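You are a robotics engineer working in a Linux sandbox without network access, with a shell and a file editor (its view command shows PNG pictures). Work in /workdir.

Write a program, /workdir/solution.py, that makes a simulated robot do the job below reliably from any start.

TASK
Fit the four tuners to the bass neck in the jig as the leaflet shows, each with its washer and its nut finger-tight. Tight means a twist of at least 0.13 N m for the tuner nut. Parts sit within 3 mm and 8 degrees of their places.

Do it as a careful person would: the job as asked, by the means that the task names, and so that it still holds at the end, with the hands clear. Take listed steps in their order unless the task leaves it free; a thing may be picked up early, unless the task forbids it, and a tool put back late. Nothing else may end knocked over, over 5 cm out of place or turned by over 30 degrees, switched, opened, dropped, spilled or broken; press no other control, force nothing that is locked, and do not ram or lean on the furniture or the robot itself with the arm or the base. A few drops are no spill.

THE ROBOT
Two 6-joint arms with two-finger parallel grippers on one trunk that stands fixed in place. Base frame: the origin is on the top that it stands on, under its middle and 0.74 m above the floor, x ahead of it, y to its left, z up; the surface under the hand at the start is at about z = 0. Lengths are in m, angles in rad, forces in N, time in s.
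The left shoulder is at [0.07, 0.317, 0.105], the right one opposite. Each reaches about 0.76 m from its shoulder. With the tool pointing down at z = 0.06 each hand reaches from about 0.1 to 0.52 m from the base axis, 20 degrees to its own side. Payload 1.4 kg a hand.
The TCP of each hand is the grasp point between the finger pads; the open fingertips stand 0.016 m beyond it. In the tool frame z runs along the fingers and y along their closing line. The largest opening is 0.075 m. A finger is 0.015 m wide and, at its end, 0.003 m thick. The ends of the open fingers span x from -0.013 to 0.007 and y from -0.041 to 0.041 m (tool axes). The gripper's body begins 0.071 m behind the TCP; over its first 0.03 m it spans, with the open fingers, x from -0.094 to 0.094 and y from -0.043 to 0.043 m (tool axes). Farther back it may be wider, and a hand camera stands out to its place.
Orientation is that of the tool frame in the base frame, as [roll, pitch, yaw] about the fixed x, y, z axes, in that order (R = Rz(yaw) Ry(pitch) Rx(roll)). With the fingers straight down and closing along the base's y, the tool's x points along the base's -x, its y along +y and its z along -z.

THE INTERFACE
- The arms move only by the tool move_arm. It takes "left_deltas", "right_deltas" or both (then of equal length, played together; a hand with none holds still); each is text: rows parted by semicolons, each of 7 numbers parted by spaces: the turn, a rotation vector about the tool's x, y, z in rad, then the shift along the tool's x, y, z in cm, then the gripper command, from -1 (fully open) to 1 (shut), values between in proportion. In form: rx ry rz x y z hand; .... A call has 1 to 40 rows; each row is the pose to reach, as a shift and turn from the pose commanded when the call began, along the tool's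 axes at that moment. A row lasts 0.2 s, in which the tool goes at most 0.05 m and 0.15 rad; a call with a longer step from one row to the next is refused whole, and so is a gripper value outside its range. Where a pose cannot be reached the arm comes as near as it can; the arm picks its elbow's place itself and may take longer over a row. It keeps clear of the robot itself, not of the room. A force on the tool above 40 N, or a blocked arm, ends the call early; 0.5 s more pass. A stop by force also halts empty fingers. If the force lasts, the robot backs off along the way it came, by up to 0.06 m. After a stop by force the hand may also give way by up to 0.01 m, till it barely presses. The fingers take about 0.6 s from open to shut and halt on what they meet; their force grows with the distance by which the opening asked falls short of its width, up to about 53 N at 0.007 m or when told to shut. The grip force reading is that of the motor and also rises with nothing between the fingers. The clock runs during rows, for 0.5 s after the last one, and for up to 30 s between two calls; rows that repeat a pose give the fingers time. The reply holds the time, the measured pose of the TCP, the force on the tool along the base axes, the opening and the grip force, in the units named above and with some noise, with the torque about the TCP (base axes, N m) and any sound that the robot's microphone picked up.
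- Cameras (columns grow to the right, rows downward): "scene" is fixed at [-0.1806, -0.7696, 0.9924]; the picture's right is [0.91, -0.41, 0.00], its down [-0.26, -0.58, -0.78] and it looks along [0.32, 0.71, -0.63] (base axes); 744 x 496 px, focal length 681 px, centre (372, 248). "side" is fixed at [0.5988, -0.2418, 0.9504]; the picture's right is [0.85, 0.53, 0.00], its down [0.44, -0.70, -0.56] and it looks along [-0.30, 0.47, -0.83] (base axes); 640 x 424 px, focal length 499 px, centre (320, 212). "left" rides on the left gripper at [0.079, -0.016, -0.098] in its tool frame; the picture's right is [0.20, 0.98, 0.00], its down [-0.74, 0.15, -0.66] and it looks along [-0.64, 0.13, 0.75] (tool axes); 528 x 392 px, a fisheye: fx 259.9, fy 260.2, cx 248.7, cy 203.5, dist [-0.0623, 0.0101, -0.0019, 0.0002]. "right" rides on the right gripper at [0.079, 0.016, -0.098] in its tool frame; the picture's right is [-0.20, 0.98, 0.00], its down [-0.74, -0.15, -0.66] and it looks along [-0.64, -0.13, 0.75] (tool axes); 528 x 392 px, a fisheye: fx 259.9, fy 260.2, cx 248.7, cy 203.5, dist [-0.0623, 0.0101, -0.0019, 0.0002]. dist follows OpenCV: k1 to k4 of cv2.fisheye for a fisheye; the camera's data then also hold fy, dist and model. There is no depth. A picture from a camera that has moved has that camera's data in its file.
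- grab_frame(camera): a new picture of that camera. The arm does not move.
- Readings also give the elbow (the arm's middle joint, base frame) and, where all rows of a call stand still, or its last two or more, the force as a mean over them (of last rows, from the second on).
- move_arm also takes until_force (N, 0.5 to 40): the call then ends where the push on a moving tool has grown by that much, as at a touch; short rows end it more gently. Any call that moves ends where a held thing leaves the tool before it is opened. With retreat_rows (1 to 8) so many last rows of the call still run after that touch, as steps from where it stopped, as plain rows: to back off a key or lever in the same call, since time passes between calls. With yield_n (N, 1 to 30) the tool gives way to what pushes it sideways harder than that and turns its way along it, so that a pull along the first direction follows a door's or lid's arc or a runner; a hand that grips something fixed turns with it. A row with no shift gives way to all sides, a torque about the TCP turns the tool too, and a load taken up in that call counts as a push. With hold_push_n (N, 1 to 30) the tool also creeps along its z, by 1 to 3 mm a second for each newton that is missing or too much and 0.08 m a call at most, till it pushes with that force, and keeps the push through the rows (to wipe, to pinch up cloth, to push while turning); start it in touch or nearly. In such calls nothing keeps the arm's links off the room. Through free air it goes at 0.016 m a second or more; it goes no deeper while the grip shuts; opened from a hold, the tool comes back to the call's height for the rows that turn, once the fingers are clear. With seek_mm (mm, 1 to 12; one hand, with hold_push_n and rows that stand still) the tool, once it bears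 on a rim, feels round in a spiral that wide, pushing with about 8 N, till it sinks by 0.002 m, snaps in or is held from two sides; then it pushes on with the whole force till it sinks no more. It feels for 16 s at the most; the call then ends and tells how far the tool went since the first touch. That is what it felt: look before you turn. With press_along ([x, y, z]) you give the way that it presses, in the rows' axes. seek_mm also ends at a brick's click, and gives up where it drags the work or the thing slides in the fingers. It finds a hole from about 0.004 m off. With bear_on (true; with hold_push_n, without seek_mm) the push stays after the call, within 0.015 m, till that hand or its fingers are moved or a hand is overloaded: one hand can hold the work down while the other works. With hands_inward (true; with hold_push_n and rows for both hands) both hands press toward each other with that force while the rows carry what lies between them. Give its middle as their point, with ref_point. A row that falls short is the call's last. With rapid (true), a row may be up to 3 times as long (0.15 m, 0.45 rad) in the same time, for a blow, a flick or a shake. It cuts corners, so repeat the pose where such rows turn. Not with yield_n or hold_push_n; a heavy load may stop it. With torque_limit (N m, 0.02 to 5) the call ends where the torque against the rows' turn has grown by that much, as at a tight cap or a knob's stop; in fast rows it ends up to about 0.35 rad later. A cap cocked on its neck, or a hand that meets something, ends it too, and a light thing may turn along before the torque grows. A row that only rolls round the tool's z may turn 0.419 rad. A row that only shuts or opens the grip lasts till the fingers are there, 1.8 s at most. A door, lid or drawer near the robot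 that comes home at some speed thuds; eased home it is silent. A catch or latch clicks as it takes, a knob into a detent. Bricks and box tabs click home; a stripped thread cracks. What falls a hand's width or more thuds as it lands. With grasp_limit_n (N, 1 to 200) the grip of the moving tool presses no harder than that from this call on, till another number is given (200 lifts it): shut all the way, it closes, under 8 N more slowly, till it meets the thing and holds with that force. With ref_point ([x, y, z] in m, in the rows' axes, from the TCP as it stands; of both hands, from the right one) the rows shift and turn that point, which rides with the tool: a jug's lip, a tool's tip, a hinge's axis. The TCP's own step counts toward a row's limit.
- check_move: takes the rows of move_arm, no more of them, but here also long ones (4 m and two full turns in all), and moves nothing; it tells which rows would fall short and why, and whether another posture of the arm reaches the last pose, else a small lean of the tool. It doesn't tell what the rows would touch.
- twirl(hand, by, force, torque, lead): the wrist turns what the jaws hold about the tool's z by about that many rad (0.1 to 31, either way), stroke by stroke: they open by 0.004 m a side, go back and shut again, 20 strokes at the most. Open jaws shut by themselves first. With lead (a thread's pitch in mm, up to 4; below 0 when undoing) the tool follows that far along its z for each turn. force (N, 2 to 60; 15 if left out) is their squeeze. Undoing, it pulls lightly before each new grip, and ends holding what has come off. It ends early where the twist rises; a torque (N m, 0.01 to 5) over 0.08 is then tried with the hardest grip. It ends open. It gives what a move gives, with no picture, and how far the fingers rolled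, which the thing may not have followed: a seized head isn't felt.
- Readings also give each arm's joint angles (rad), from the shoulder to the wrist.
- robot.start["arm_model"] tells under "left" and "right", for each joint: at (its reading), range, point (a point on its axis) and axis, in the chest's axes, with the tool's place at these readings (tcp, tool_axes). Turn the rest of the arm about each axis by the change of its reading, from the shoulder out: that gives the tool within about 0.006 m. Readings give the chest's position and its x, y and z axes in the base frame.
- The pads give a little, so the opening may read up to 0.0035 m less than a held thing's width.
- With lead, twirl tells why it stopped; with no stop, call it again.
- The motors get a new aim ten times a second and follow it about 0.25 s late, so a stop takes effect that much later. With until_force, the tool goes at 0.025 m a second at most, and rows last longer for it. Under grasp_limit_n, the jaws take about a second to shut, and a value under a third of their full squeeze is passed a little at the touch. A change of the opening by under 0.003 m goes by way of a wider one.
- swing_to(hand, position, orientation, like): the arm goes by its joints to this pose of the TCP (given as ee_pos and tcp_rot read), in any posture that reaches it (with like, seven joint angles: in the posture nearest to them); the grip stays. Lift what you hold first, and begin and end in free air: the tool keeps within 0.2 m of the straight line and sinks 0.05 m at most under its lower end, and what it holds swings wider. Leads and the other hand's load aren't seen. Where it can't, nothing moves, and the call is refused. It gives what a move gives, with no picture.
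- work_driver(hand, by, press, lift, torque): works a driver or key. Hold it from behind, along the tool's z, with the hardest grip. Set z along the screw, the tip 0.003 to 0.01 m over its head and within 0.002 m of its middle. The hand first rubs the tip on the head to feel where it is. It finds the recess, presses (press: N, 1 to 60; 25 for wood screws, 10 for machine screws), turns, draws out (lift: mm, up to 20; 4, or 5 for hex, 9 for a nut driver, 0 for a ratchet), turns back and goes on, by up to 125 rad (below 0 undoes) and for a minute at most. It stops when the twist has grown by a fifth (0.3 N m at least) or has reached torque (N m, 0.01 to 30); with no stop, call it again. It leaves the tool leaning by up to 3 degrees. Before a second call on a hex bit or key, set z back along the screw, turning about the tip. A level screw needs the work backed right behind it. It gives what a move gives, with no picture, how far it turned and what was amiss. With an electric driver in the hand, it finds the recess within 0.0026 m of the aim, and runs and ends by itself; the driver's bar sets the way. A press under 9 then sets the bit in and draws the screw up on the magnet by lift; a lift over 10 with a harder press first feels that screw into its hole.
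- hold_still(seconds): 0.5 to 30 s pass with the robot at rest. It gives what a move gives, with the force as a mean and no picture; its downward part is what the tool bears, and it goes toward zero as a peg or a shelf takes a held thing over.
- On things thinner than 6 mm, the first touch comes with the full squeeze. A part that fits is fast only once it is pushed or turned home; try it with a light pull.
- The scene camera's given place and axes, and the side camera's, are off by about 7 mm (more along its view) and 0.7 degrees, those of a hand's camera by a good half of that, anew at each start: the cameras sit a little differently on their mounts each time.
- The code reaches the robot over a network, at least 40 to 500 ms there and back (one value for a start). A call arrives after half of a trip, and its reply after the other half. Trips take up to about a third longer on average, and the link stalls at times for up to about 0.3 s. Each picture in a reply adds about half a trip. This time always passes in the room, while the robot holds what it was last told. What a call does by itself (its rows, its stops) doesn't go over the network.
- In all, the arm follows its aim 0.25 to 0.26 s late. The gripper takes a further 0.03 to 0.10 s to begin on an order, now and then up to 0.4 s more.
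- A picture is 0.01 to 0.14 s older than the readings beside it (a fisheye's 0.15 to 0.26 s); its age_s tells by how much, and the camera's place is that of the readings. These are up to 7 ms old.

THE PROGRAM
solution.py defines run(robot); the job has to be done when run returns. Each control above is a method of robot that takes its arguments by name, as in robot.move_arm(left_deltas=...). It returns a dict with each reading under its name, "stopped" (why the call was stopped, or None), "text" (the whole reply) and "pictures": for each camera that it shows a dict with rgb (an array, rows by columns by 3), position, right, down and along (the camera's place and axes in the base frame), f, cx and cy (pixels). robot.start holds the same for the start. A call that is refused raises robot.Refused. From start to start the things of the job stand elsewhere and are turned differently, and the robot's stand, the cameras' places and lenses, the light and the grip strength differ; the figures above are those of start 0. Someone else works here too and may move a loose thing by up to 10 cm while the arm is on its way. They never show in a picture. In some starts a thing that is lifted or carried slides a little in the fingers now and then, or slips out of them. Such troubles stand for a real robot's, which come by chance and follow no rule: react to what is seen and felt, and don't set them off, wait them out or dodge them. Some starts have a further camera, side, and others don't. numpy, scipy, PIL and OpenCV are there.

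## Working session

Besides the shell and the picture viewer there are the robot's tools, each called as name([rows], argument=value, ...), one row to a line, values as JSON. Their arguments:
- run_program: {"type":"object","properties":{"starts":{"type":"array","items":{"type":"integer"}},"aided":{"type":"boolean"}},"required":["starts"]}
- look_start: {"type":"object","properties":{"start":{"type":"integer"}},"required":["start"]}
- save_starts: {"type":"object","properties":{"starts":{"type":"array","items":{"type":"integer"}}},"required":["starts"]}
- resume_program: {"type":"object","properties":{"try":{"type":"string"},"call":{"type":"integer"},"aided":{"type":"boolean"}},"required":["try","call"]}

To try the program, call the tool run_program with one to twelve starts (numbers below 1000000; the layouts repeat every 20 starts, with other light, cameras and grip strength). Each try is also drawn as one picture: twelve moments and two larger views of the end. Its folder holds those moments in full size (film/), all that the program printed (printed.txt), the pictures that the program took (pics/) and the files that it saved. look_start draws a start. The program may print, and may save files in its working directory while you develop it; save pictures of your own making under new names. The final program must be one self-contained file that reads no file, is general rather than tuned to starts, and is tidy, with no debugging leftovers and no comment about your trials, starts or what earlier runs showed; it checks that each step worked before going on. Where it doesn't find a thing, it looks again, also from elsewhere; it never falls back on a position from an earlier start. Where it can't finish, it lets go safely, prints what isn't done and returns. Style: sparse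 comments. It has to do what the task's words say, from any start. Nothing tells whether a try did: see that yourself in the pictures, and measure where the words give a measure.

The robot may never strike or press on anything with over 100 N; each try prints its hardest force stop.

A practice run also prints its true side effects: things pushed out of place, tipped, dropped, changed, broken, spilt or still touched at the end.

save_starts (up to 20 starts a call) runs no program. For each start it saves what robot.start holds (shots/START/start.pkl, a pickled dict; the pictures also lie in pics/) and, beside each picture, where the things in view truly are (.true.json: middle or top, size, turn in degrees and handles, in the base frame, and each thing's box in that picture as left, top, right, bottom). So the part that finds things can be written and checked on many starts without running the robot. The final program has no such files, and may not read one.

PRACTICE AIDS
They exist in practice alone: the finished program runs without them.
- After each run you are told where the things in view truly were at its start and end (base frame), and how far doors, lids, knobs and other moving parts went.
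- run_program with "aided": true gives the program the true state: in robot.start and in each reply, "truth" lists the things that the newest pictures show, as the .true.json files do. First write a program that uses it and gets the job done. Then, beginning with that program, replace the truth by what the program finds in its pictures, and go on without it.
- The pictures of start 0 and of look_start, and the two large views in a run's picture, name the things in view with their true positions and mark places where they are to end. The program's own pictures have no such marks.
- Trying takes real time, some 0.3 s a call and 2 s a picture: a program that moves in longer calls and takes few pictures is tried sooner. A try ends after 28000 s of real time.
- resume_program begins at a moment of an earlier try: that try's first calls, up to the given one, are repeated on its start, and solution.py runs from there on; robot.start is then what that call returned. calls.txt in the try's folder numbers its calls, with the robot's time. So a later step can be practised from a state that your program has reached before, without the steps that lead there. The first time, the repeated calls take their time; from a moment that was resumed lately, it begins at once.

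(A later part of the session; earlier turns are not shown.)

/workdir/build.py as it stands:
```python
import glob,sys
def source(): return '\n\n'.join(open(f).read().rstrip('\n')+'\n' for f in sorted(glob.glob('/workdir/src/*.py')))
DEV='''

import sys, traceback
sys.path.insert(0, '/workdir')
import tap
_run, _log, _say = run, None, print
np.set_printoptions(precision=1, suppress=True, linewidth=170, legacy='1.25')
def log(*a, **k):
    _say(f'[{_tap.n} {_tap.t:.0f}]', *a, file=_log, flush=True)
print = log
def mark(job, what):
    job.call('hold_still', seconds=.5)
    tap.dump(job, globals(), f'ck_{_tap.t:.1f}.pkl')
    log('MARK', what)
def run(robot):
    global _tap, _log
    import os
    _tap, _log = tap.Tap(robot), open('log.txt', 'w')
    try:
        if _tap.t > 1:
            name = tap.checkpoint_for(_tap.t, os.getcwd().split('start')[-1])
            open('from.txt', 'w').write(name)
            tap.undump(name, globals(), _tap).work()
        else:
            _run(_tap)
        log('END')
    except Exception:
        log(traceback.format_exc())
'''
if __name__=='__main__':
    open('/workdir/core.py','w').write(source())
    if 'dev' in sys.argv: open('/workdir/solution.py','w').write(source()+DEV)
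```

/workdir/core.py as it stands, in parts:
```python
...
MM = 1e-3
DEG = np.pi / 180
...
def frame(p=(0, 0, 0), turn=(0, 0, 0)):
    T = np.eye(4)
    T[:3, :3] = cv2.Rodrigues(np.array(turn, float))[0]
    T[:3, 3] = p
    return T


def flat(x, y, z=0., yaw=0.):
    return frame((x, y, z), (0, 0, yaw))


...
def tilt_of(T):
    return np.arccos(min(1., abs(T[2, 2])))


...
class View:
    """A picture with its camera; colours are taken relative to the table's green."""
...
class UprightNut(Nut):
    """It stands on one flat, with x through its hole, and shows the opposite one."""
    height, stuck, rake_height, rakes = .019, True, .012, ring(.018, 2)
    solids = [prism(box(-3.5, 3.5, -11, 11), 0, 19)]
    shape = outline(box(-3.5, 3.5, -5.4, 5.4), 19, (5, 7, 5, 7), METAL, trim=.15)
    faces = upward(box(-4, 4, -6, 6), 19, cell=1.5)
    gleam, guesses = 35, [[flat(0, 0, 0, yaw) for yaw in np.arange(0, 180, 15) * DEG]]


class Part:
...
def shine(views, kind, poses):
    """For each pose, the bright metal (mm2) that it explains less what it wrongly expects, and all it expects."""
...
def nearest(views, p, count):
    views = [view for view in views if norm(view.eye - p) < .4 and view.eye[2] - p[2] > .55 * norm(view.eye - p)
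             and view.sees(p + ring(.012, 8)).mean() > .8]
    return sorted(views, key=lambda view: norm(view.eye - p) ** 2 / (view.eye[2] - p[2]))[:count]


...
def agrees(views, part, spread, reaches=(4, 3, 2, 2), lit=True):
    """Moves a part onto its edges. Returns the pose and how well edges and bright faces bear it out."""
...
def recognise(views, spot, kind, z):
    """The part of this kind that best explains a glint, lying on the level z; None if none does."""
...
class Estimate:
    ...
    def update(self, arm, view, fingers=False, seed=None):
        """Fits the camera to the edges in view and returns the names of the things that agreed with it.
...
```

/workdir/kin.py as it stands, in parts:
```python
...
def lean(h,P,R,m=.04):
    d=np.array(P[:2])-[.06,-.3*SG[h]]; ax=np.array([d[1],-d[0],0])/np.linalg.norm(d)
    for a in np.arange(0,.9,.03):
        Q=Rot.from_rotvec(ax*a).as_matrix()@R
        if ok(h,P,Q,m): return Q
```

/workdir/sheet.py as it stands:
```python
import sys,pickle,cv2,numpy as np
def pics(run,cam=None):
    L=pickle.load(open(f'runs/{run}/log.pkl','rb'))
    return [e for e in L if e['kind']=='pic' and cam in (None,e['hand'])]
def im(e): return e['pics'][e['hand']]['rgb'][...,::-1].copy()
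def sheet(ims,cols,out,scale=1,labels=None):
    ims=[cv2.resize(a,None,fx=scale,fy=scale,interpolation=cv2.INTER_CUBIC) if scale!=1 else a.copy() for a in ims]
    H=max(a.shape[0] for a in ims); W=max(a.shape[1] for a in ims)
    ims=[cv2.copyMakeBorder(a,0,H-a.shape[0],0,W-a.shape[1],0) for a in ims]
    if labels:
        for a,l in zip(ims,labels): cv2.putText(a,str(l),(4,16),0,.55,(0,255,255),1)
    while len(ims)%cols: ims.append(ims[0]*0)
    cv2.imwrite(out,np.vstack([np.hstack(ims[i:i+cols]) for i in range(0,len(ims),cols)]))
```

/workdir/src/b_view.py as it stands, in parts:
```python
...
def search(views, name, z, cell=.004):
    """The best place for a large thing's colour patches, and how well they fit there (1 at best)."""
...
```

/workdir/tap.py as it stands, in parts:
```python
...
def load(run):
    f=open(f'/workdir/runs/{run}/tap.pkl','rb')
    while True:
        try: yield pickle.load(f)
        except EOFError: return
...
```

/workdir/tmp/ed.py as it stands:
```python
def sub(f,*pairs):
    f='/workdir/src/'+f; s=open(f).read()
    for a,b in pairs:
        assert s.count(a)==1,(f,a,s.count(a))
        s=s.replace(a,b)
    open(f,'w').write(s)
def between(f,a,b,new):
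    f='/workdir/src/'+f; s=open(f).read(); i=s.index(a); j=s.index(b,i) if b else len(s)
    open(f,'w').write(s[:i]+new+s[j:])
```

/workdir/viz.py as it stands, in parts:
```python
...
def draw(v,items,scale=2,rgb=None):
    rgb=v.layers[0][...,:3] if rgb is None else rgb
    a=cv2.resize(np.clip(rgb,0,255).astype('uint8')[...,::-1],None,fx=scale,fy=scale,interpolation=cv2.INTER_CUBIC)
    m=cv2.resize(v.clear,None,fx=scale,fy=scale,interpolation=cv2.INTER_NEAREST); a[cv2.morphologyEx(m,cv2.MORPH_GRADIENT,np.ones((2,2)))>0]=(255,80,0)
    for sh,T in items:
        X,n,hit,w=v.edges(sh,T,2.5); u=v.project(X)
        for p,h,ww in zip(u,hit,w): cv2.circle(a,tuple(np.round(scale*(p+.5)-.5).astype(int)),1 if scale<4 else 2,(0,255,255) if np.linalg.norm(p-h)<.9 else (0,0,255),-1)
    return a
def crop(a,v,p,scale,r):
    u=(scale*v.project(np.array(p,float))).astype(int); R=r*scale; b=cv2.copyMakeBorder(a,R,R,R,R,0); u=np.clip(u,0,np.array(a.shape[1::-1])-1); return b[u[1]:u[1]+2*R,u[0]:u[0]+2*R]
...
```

```bash
cd /workdir; cat tmp/ln2.py; cat rp.py; cat tmp/lg.sh; cat tmp/map.py; cat tmp/pp.py; sed -n 75,105p src/b_wparts.py | head -5; cat tap.py
```

```text
import sys; sys.path.insert(0,'/workdir')
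from viz import *
import core,time
np.set_printoptions(precision=1,suppress=True,linewidth=190)
def mk(d): v=View.__new__(View); v.__dict__.update(d); return v
ims=[]
for run,n,spot,V,P in pickle.load(open('/workdir/tmp/lean.pkl','rb')):
    V=[mk(d) for d in V]; views=nearest(V,spot,3); out=[]; bestf=(0,None)
    for guesses in Nut.guesses:
        poses = flat(*spot[:2], 0) @ np.array(guesses)
        if not views: break
        for step, reach in ((.003, .009), (.001, .002)):
            shifts = np.mgrid[-reach:reach + 1e-6:step, -reach:reach + 1e-6:step].reshape(2, -1).T
            poses = np.repeat(poses, len(shifts), 0)
            poses[:, :2, 3] += np.tile(shifts, (len(poses) // len(shifts), 1))
            gain = shine(views, Nut, poses)[0]
            poses = poses[np.argsort(-gain)[:12]]
        part=Part(Nut,poses[0]); T,ag=agrees(views,part,LEANING if part.leans else LYING,lit=False)
        g,t=shine(views,Nut,T[None]); out.append(f'{gain.max():.0f}/{ag:.2f}/{g[0]:.0f}of{t[0]:.0f}/{tilt_of(T)/DEG:.0f}')
        if gain.max()*(.2+ag)>bestf[0]: bestf=(gain.max()*(.2+ag),T)
    print(run,n,spot/MM,len(views),*out)
    for v in V[1:2]:
        ims.append(crop(draw(v,[(Nut.shape,bestf[1])] if bestf[1] is not None else [],4),v,spot,4,35))
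        m=(np.dstack([v.metal]*3)*255); ims.append(crop(draw(v,[],4,m),v,spot,4,35))
sheet(ims,6,'v/a.png')
"""dev only: replay a run offline with the current code; keeps every look"""
import core,tap,sys,os
from viz import *
np.set_printoptions(precision=1,suppress=True,linewidth=170,legacy='1.25')
def replay(run,fn=None,quiet=True):
    R=tap.Replay(run); src=f'/workdir/runs/{run}/from.txt'; b=tap.undump(open(src).read(),vars(core),R) if os.path.exists(src) else core.Job(R); core.mark=lambda j,w:j.call('hold_still',seconds=.5); b.looks=[]; look=b.look
    core.print=core.log=(lambda *a,**k:None) if quiet else (lambda *a,**k:print(f'[{R.n}]',*a))
    def keep(arm,*a,**k):
        T0=arm.tool; v=look(arm,*a,**k); v.arm=arm; v.tool=arm.tool; v.jump=gap(arm.tool,T0)*np.repeat([1000,57.3],3); v.n=R.n; v.x=b.estimate.x.copy(); v.rgb=np.clip(v.layers[0][...,:3],0,255).astype('u1')
        v.items=[(m.shape,b.estimate.pose(n)) for n,m in b.estimate.marks.items() if m.shape is not None]; v.parts=[copy.copy(p) for p in b.parts]; b.looks.append(v); return v
    b.look=keep
    try: (fn or (lambda b:b.work()))(b)
    except tap.End as e: print('end of log',e)
    return b

import re
def own(run):
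    exec(open(f'/workdir/runs/{run}/solution.py').read().split('\nimport sys, traceback')[0],vars(core))
def at_mark(run,n):
    """the job at the last MARK at or before call n, with a replay robot standing there"""
    marks=[(int(a),int(t)) for a,t in re.findall(r'^\[(\d+) (\d+)\] MARK',open(f'/workdir/runs/{run}/log.txt').read(),re.M) if int(a)<=n]
    R=tap.Replay(run)
    while R.n<marks[-1][0]:
        e=next(R._g)
        if not isinstance(e[2],str): R.n+=1; R.t=e[2].get('time_s',R.t)
    return tap.undump(f'/workdir/runs/{run}/ck_{R.t:.1f}.pkl',vars(core),R)
def upto(run,a,n,quiet=True):
    """replay from the mark before call a up to call n; returns the job with .looks"""
    try: b=at_mark(run,a); fn=b.work
    except IndexError: b=core.Job(tap.Replay(run)); fn=lambda:(b.wake(),b.work())
    R=b.robot; b.looks=[]; look=b.look; core.mark=lambda j,w:j.call('hold_still',seconds=.5)
    core.print=core.log=(lambda *a,**k:None) if quiet else (lambda *a,**k:print(f'[{R.n}]',*a))
    def keep(arm,*a,**k):
        v=look(arm,*a,**k); v.arm=arm; v.tool=arm.tool; v.n=R.n; v.rgb=np.clip(v.layers[0][...,:3],0,255).astype('u1')
        v.items=[(m.shape,b.estimate.pose(n)) for n,m in b.estimate.marks.items() if m.shape is not None]; v.parts=[copy.copy(p) for p in b.parts]; b.looks.append(v)
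        if R.n>=n: raise tap.End('done')
        return v
    b.look=keep
    try: fn()
    except tap.End as e: pass
    return b
#!/bin/bash
# lg.sh run from to [width]
grep -v settle /workdir/runs/$1/log.txt | awk -v a=$2 -v b=$3 '{n=substr($1,2)+0; if(n>=a && n<=b) print}' | cut -c1-${4:-200}
"""plan view of a job's beliefs"""
import sys; sys.path.insert(0,'/workdir')
from rp import *
def plan(b,extra=()):
    S=1000; W,H=1200,700
    def px(p): p=np.atleast_2d(p); return np.c_[(.74-p[:,1])*S,(.66-p[:,0])*S].round().astype(np.int32)
    a=np.zeros((H,W,3),'u1'); y,x=np.meshgrid(.74-np.arange(W)/S,.66-np.arange(H)/S)
    st=b.strangeness(np.dstack([x,y,0*x])).reshape(H,W); a[:]=(90,140,90); a[st>-.045]=(70,110,70); a[st>0]=(60,60,60)
    for s in b.reserved(): cv2.polylines(a,[cv2.convexHull(px(s))],True,(200,200,0),1)
    for s in b.fixtures(): cv2.fillConvexPoly(a,cv2.convexHull(px(s)),(40,80,140)); cv2.polylines(a,[cv2.convexHull(px(s))],True,(0,0,0),1)
    for s in b.solids(): cv2.fillConvexPoly(a,cv2.convexHull(px(s)),(230,230,230))
    for arm in b.arms:
        for r in (.06,.2,.41): cv2.circle(a,tuple(px(arm.foot)[0].tolist()),int(r*S),(0,200,255) if arm is b.fitter else (200,100,100),1)
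    for p in extra: cv2.circle(a,tuple(px(p)[0].tolist()),2,(0,0,255),-1)
    return a
if __name__=='__main__':
    b=at_mark(sys.argv[1],int(sys.argv[2])); t=b.loose(Tuner)
    for p in t:
        print(p.T[:3,3]/MM,[(arm.name,[round(e,2) for e,T in b.grasps(arm,p,40)[:3]]) for arm in b.arms])
    sp=b.free_spots(t[0]); print(len(sp))
    cv2.imwrite('v/a.png',plan(b,sp))
"""pp.py run n n n ... : sheet of the pictures taken at/after these calls"""
import sys; sys.path.insert(0,'/workdir')
import tap,cv2
from sheet import sheet
run=sys.argv[1]; ns=[int(a) for a in sys.argv[2:]]; ims=[]
for i,(n,kw,r) in enumerate(tap.load(run)):
    if i in ns and not isinstance(r,str):
        for k,p in r.get('pictures',{}).items():
            a=p['rgb'][...,::-1].copy(); cv2.putText(a,f'{i} {k}',(4,16),0,.6,(0,255,255),2); ims.append(cv2.resize(a,(528,392))); 
            if i==0: print(k,p['position'])
    if i>max(ns): break
sheet(ims,3,'v/a.png')


class Part:
    def __init__(self, kind, T):
        self.kind, self.T, self.post, self.doubts, self.stuck = kind, T, None, 0, kind.stuck
"""dev only: records every robot call; replays them offline"""
import pickle,os,sys,time,traceback
class Tap:
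    def __init__(s,robot):
        s._r=robot; s.start=robot.start; s.Refused=robot.Refused; s._f=open('tap.pkl','wb'); s.n=0; s.t=robot.start.get('time_s'); s._put('start',{},robot.start)
    def _put(s,name,kw,r): pickle.dump((name,kw,r),s._f); s._f.flush()
    def __getattr__(s,name):
        def f(**kw):
            try: r=getattr(s._r,name)(**kw)
            except s.Refused as e: s._put(name,kw,str(e)); raise
            s.n+=1; s.t=r.get('time_s',s.t); s._put(name,kw,r); return r
        return f
def load(run):
    f=open(f'/workdir/runs/{run}/tap.pkl','rb')
    while True:
        try: yield pickle.load(f)
        except EOFError: return
class End(BaseException): pass
class Replay:
    class Refused(Exception): pass
    def __init__(s,run): s._g=load(run); s.start=next(s._g)[2]; s.n=0; s.t=s.start.get('time_s')
    def __getattr__(s,name):
        def f(**kw):
            e=next(s._g,None)
            if e is None or e[0]!=name: raise End(f'{s.n} {name} {e and e[0]}')
            if isinstance(e[2],str): raise s.Refused(e[2])
            s.n+=1; s.t=e[2].get('time_s',s.t); return e[2]
        return f
import glob,io
def dump(job,G,name):
    class P(pickle.Pickler):
        def persistent_id(s,o):
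            if o is job.robot: return '@robot'
            if isinstance(o,type) and G.get(o.__name__) is o and o.__module__==G['__name__']: return o.__name__
    with open(name,'wb') as f: P(f,4).dump(job)
def undump(name,G,robot):
    class U(pickle.Unpickler):
        def persistent_load(s,k): return robot if k=='@robot' else G[k]
    return U(open(name,'rb')).load()
def checkpoint_for(t,st):
    c=sorted(glob.glob(f'/workdir/runs/*_start{st}/ck_{t:.1f}.pkl')); return c[-1]
```

```bash
cd /workdir; cat tmp/dry.py; head -40 fake.py
```

```text
"""dry run of the planning: real survey replayed, then a perfect arm and blind confirmations"""
import sys,time; sys.path.insert(0,'/workdir')
from rp import *
run=sys.argv[1]; b=replay(run,lambda b:(b.get_bearings(),b.discover(b.views)))
class F:
    def __init__(s): s.r=[e[2] for e in tap.load(run) if e[0]=='move_arm'][-1]; s.t=0
    def move_arm(s,**k):
        for a in b.arms:
            h=a.name
            if h+'_deltas' in k:
                T=forward(a.side,a.aim); R=np.array([r.split() for r in k[h+'_deltas'].split(';')],float); P=[T]+[T@frame(r[3:6]/100,r[:3]) for r in R]
                d=np.array([gap(b,a) for a,b in zip(P,P[1:])]); assert norm(d[:,:3]).max()<.05 and norm(d[:,3:]).max()<.15,d
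                assert min(room(backward(a.side,p)) for p in P)>0
                s.t+=.2*len(R)+.8; T=forward(a.side,backward(a.side,P[-1])+a.droop); s.r[h+'_ee_pos']=T[:3,3]; s.r[h+'_tcp_rot']=Rotation.from_matrix(T[:3,:3]).as_euler('xyz'); s.r[h+'_width']=a.opening or .0135
        return s.r
b.robot=F(); b.look=lambda arm:b.views[-1]; b.confirm=lambda v,p:True; b.check_hold=lambda a:True
core.log=lambda *a:(a[0][0]!=' ') and print(round(b.robot.t),round(time.time()-t0),*a); t0=time.time()
for part in b.loose(Tuner): b.seat_tuner(part)
import pickle, numpy as np
from kin import *
class Fake:
    def __init__(s,i=16):
        s.start=pickle.load(open(f'/workdir/shots/{i}/start.pkl','rb')); s.T={h:readpose(s.start,h) for h in SG}
    def rep(s,pics={}):
        r=dict(s.start); r['pictures']=pics
        for h,(P,R) in s.T.items(): r[h+'_ee_pos']=list(P); r[h+'_tcp_rot']=list(Rot.from_matrix(R).as_euler('xyz'))
        return r
    def move_arm(s,**k):
        for h in SG:
            if h+'_deltas' in k:
                rows=np.array([list(map(float,x.split())) for x in k[h+'_deltas'].split(';')]); assert len(rows)<=40
                p=np.zeros(3); r=Rot.identity()
                for x in rows:
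                    assert np.linalg.norm(x[3:6]-p)<=5.0001 and (r.inv()*Rot.from_rotvec(x[:3])).magnitude()<=.1501,(x,p)
                    p=x[3:6]; r=Rot.from_rotvec(x[:3])
                P,R=s.T[h]; s.T[h]=(P+R@p/100,R@r.as_matrix())
        return s.rep()
    def swing_to(s,hand,position,orientation): s.T[hand]=(np.array(position),Rot.from_euler('xyz',orientation).as_matrix()); return s.rep()
    def hold_still(s,**k): return s.rep()
    def grab_frame(s,camera): return s.rep({camera:s.start['pictures'][camera]})
```

```bash
cd /workdir; cat > tmp/ln3.py <<'E'
import sys; sys.path.insert(0,'/workdir')
from viz import *
import core,time
np.set_printoptions(precision=1,suppress=True,linewidth=190)
def mk(d): v=View.__new__(View); v.__dict__.update(d); return v
ims=[]
for run,n,spot,V,P in pickle.load(open('/workdir/tmp/lean.pkl','rb')):
    V=[mk(d) for d in V]; views=nearest(V,spot,3); out=[]; t=time.time(); F=[]
    for kind in (Washer,Nut,LeaningNut,UprightNut):
        p=recognise(views,spot,kind,0) if views else None
        out.append(f'{kind.__name__}:'+('-' if p is None else f'{p.merit:.1f}/{tilt_of(p.T)/DEG:.0f}'))
        if p: F.append(p)
    print(run,n,spot/MM,len(views),*out,round(time.time()-t,1))
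    p=max(F,key=lambda p:p.merit) if F else None
    for v in V[0:2]:
        ims.append(crop(draw(v,[(p.kind.shape,p.T)] if p else [],4),v,spot,4,35))
sheet(ims,6,'v/a.png')
E
python tmp/ln3.py
```

```text
017_start20 26 [278. 184.  11.] 3 Washer:- Nut:- LeaningNut:4.4/34 UprightNut:- 0.3
017_start20 32 [250. 144.  11.] 3 Washer:- Nut:- LeaningNut:- UprightNut:- 0.3
017_start20 38 [242. 394.  11.] 3 Washer:- Nut:- LeaningNut:- UprightNut:- 0.3
017_start20 44 [ 550. -236.   11.] 3 Washer:- Nut:- LeaningNut:- UprightNut:- 0.4
017_start21 27 [300. 116.  11.] 3 Washer:- Nut:- LeaningNut:- UprightNut:- 0.3
017_start21 33 [330.   0.  11.] 3 Washer:- Nut:- LeaningNut:- UprightNut:- 0.3
017_start23 27 [286. 130.  11.] 3 Washer:- Nut:- LeaningNut:- UprightNut:6.9/0 0.2
017_start23 33 [286.  20.  11.] 3 Washer:- Nut:- LeaningNut:8.8/31 UprightNut:- 0.3
017_start24 27 [282. -22.  11.] 3 Washer:- Nut:- LeaningNut:8.4/32 UprightNut:- 0.2
017_start26 27 [280. -76.  11.] 3 Washer:- Nut:- LeaningNut:7.2/33 UprightNut:- 0.2
```

View /workdir/v/a.png

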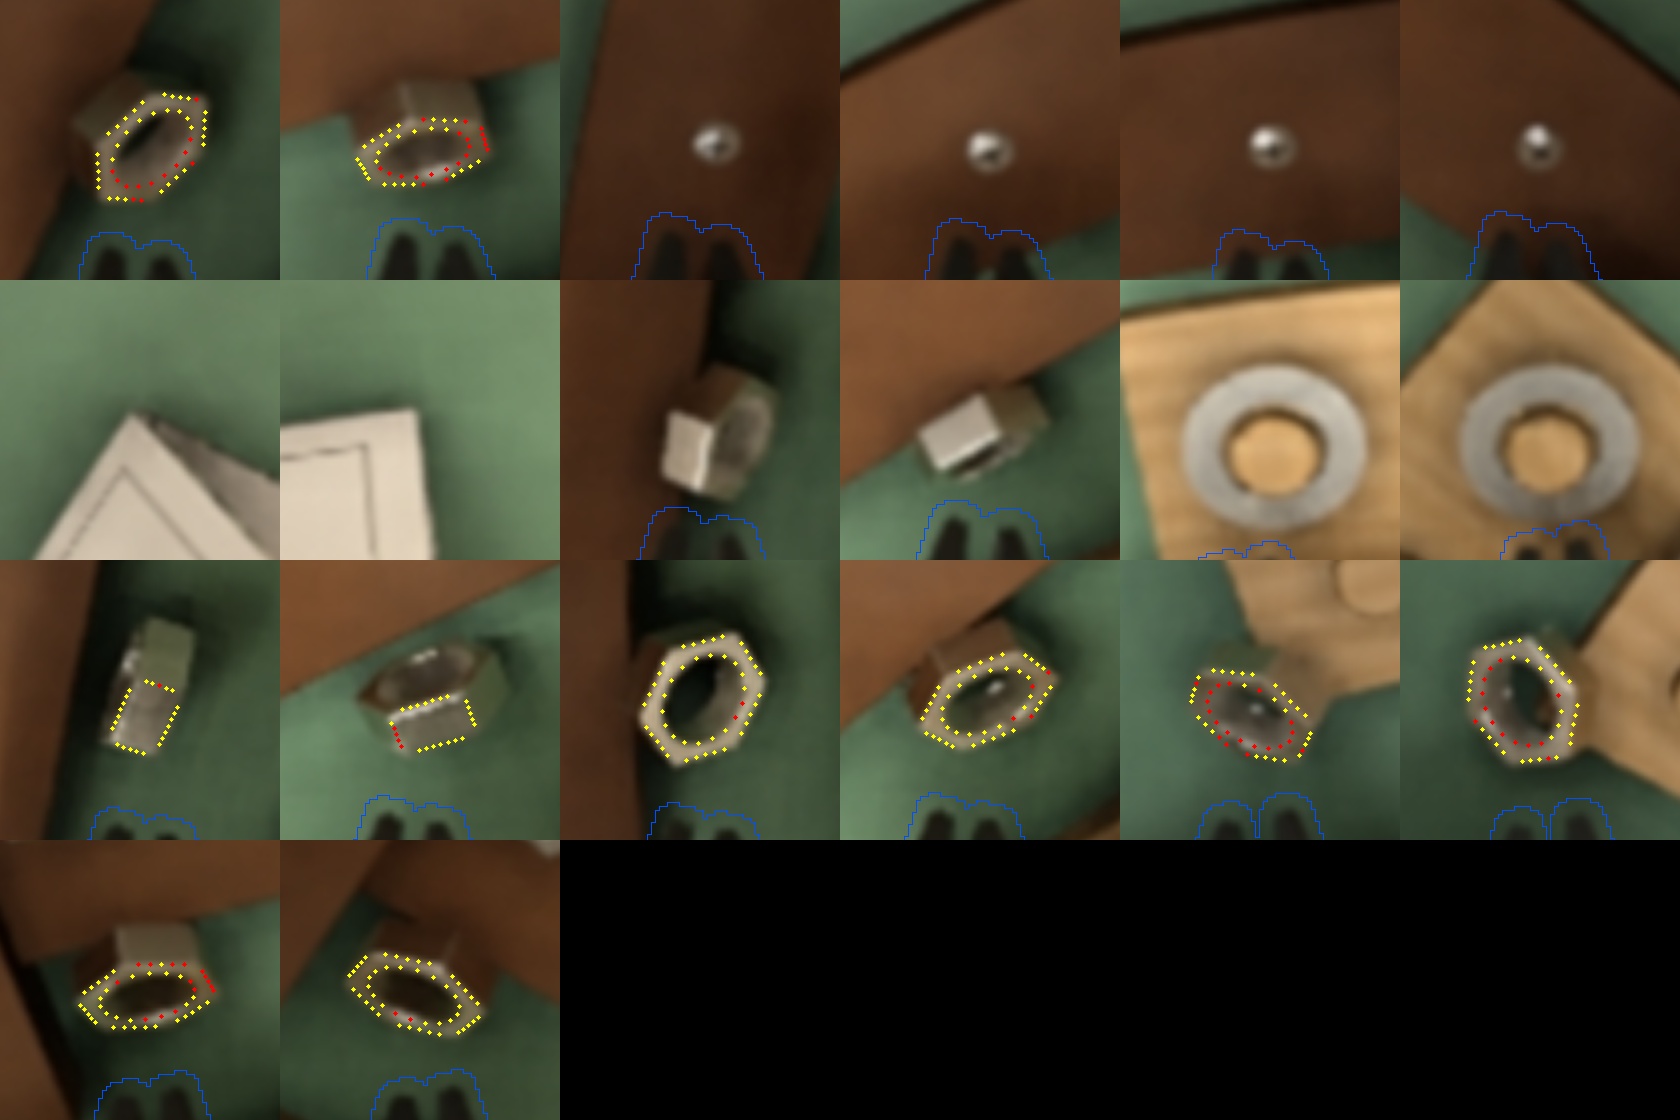

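```bash
cd /workdir; cat > tmp/e5.py <<'E'
import sys; sys.path.insert(0,'/workdir/tmp')
from ed import *
sub('b_wparts.py',
("""    gleam, guesses = 35, [[flat(0, 0, 0, yaw) for yaw in np.arange(0, 180, 15) * DEG]]
""","""    spread = (.002, .002, .001, .1, .1, .15)
    gleam, guesses = 30, [[flat(0, 0, 0, yaw * DEG) @ frame(turn=(0, tilt * DEG, 0)) for yaw in range(0, 360, 15)]
                          for tilt in (0, 18)]
"""))
E
python tmp/e5.py; python build.py; python tmp/ln3.py
cat > tmp/ln4.py <<'E'
import sys; sys.path.insert(0,'/workdir')
from viz import *
import core,time
np.set_printoptions(precision=1,suppress=True,linewidth=190)
def mk(d): v=View.__new__(View); v.__dict__.update(d); return v
ims=[]
for run,n,spot,V,P in pickle.load(open('/workdir/tmp/lean.pkl','rb'))[4:5]:
    V=[mk(d) for d in V]; views=nearest(V,spot,3); kind=UprightNut
    for guesses in kind.guesses:
        poses = flat(*spot[:2], 0) @ np.array(guesses)
        for step, reach in ((.003, .009), (.001, .002)):
            shifts = np.mgrid[-reach:reach + 1e-6:step, -reach:reach + 1e-6:step].reshape(2, -1).T
            poses = np.repeat(poses, len(shifts), 0)
            poses[:, :2, 3] += np.tile(shifts, (len(poses) // len(shifts), 1))
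            gain = shine(views, kind, poses)[0]
            poses = poses[np.argsort(-gain)[:12]]
        part=Part(kind,poses[0]); T,ag=agrees(views,part,kind.spread,lit=False); print(gain.max(),ag,shine(views,kind,T[None]),tilt_of(T)/DEG)
        for v in V: ims+=[crop(draw(v,[(kind.shape,t)],4),v,spot,4,35) for t in (poses[0],T)]
sheet(ims,6,'v/a.png')
E
python tmp/ln4.py; sed -n 88,108p src/b_wparts.py
```

```text
017_start20 26 [278. 184.  11.] 3 Washer:- Nut:- LeaningNut:4.4/34 UprightNut:- 0.3
017_start20 32 [250. 144.  11.] 3 Washer:- Nut:- LeaningNut:- UprightNut:- 0.3
017_start20 38 [242. 394.  11.] 3 Washer:- Nut:- LeaningNut:- UprightNut:- 0.3
017_start20 44 [ 550. -236.   11.] 3 Washer:- Nut:- LeaningNut:- UprightNut:- 0.3
017_start21 27 [300. 116.  11.] 3 Washer:- Nut:- LeaningNut:- UprightNut:6.3/22 0.4
017_start21 33 [330.   0.  11.] 3 Washer:- Nut:- LeaningNut:- UprightNut:- 0.4
017_start23 27 [286. 130.  11.] 3 Washer:- Nut:- LeaningNut:- UprightNut:7.7/15 0.3
017_start23 33 [286.  20.  11.] 3 Washer:- Nut:- LeaningNut:8.8/31 UprightNut:- 0.3
017_start24 27 [282. -22.  11.] 3 Washer:- Nut:- LeaningNut:8.4/32 UprightNut:- 0.3
017_start26 27 [280. -76.  11.] 3 Washer:- Nut:- LeaningNut:7.2/33 UprightNut:- 0.3
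58.499120320500175 0.6669020950288744 (array([67.1]), array([70.8])) 3.266731070519317
65.40079402883843 0.7841862664187388 (array([71.8]), array([72.9])) 22.41370144332623
        return at(self.T, (0, 0, self.kind.height / 2))


def shine(views, kind, poses):
    """For each pose, the bright metal (mm2) that it explains less what it wrongly expects, and all it expects."""
    X = kind.faces[:, :3] @ poses[:, :3, :3].transpose(0, 2, 1) + poses[:, None, :3, 3]
    normal = kind.faces[:, 3:6] @ poses[:, :3, :3].transpose(0, 2, 1)
    gain = total = 0
    for view in views:
        ray = view.eye - poses[0, :3, 3]
        facing = normal @ ray / norm(ray)
        mirrors_sky = 2 * facing * normal[..., 2] - ray[2] / norm(ray) > 0
        uv = view.project(X)
        area = kind.faces[:, 6] * np.maximum(facing, 0) * mirrors_sky * sample(view.clear, uv)
        gain, total = gain + (area * (2 * sample(view.metal, uv) - 1)).sum(1), total + area.sum(1)
    return gain / len(views), total / len(views)


def nearest(views, p, count):
    views = [view for view in views if norm(view.eye - p) < .4 and view.eye[2] - p[2] > .55 * norm(view.eye - p)
             and view.sees(p + ring(.012, 8)).mean() > .8]
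```

```bash
cd /workdir; python - <<'E'
s=open('build.py').read()
s=s.replace("if __name__=='__main__':",'''def final():
    import ast,re
    text=source(); lines=text.split('\\n'); drop=set()
    for node in ast.walk(ast.parse(text)):
        if isinstance(node,ast.Expr) and isinstance(node.value,ast.Call) and getattr(node.value.func,'id','') in ('log','mark'):
            drop|=set(range(node.lineno-1,node.end_lineno))
    text='\\n'.join(l for i,l in enumerate(lines) if i not in drop and not l.endswith('# log'))
    text=re.sub(r'\\n{4,}','\\n\\n\\n',text); ast.parse(text)
    assert not re.search(r'(?<![\\w.])(log|mark|mm)\\(',text)
    return text
if __name__=='__main__':''')
s+="    if 'final' in sys.argv: open('/workdir/solution.py','w').write(final())\n"
open('build.py','w').write(s)
E
cat > tmp/lint.py <<'E'
import ast,sys,builtins,re
sys.path.insert(0,'/workdir'); import build
for text in (build.source(),build.final()):
    t=ast.parse(text); stores=set(dir(builtins)); loads=set(); A=set(); L=set()
    for n in ast.walk(t):
        if isinstance(n,ast.Name): (loads if isinstance(n.ctx,ast.Load) else stores).add(n.id)
        elif isinstance(n,(ast.FunctionDef,ast.ClassDef)): stores.add(n.name); A.add(n.name)
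        elif isinstance(n,ast.arg): stores.add(n.arg)
        elif isinstance(n,ast.alias): stores.add(n.asname or n.name)
        elif isinstance(n,ast.ExceptHandler): stores.add(n.name)
        elif isinstance(n,ast.Attribute):
            if isinstance(n.ctx,ast.Store): A.add(n.attr)
            elif getattr(n.value,'id','') not in ('np','cv2','Rotation'): L.add(n.attr)
    print('undefined',loads-stores); print('attrs',sorted(L-A-stores)); print('unused',sorted((stores|A)-loads-L-set(dir(builtins))))
print(len(text.split('\n')),'lines; longest',max(map(len,text.split('\n'))))
E
python tmp/lint.py; python build.py dev
```

```text
undefined set()
attrs ['Refused', 'add', 'append', 'argmax', 'as_euler', 'as_matrix', 'as_rotvec', 'astype', 'default_rng', 'get', 'grab_frame', 'items', 'join', 'multivariate_normal', 'pop', 'ravel', 'remove', 'reshape', 'solve', 'sort', 'split', 'tolist', 'transpose', 'values']
unused ['MOUNT', 'RIM', '_', 'brown', 'rose', 'run', 'words']
undefined set()
attrs ['Refused', 'add', 'append', 'argmax', 'as_euler', 'as_matrix', 'as_rotvec', 'astype', 'default_rng', 'get', 'grab_frame', 'items', 'join', 'multivariate_normal', 'pop', 'ravel', 'remove', 'reshape', 'solve', 'sort', 'tolist', 'transpose', 'values']
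unused ['MOUNT', 'RIM', '_', 'brown', 'rose', 'run']
1817 lines; longest 129
```

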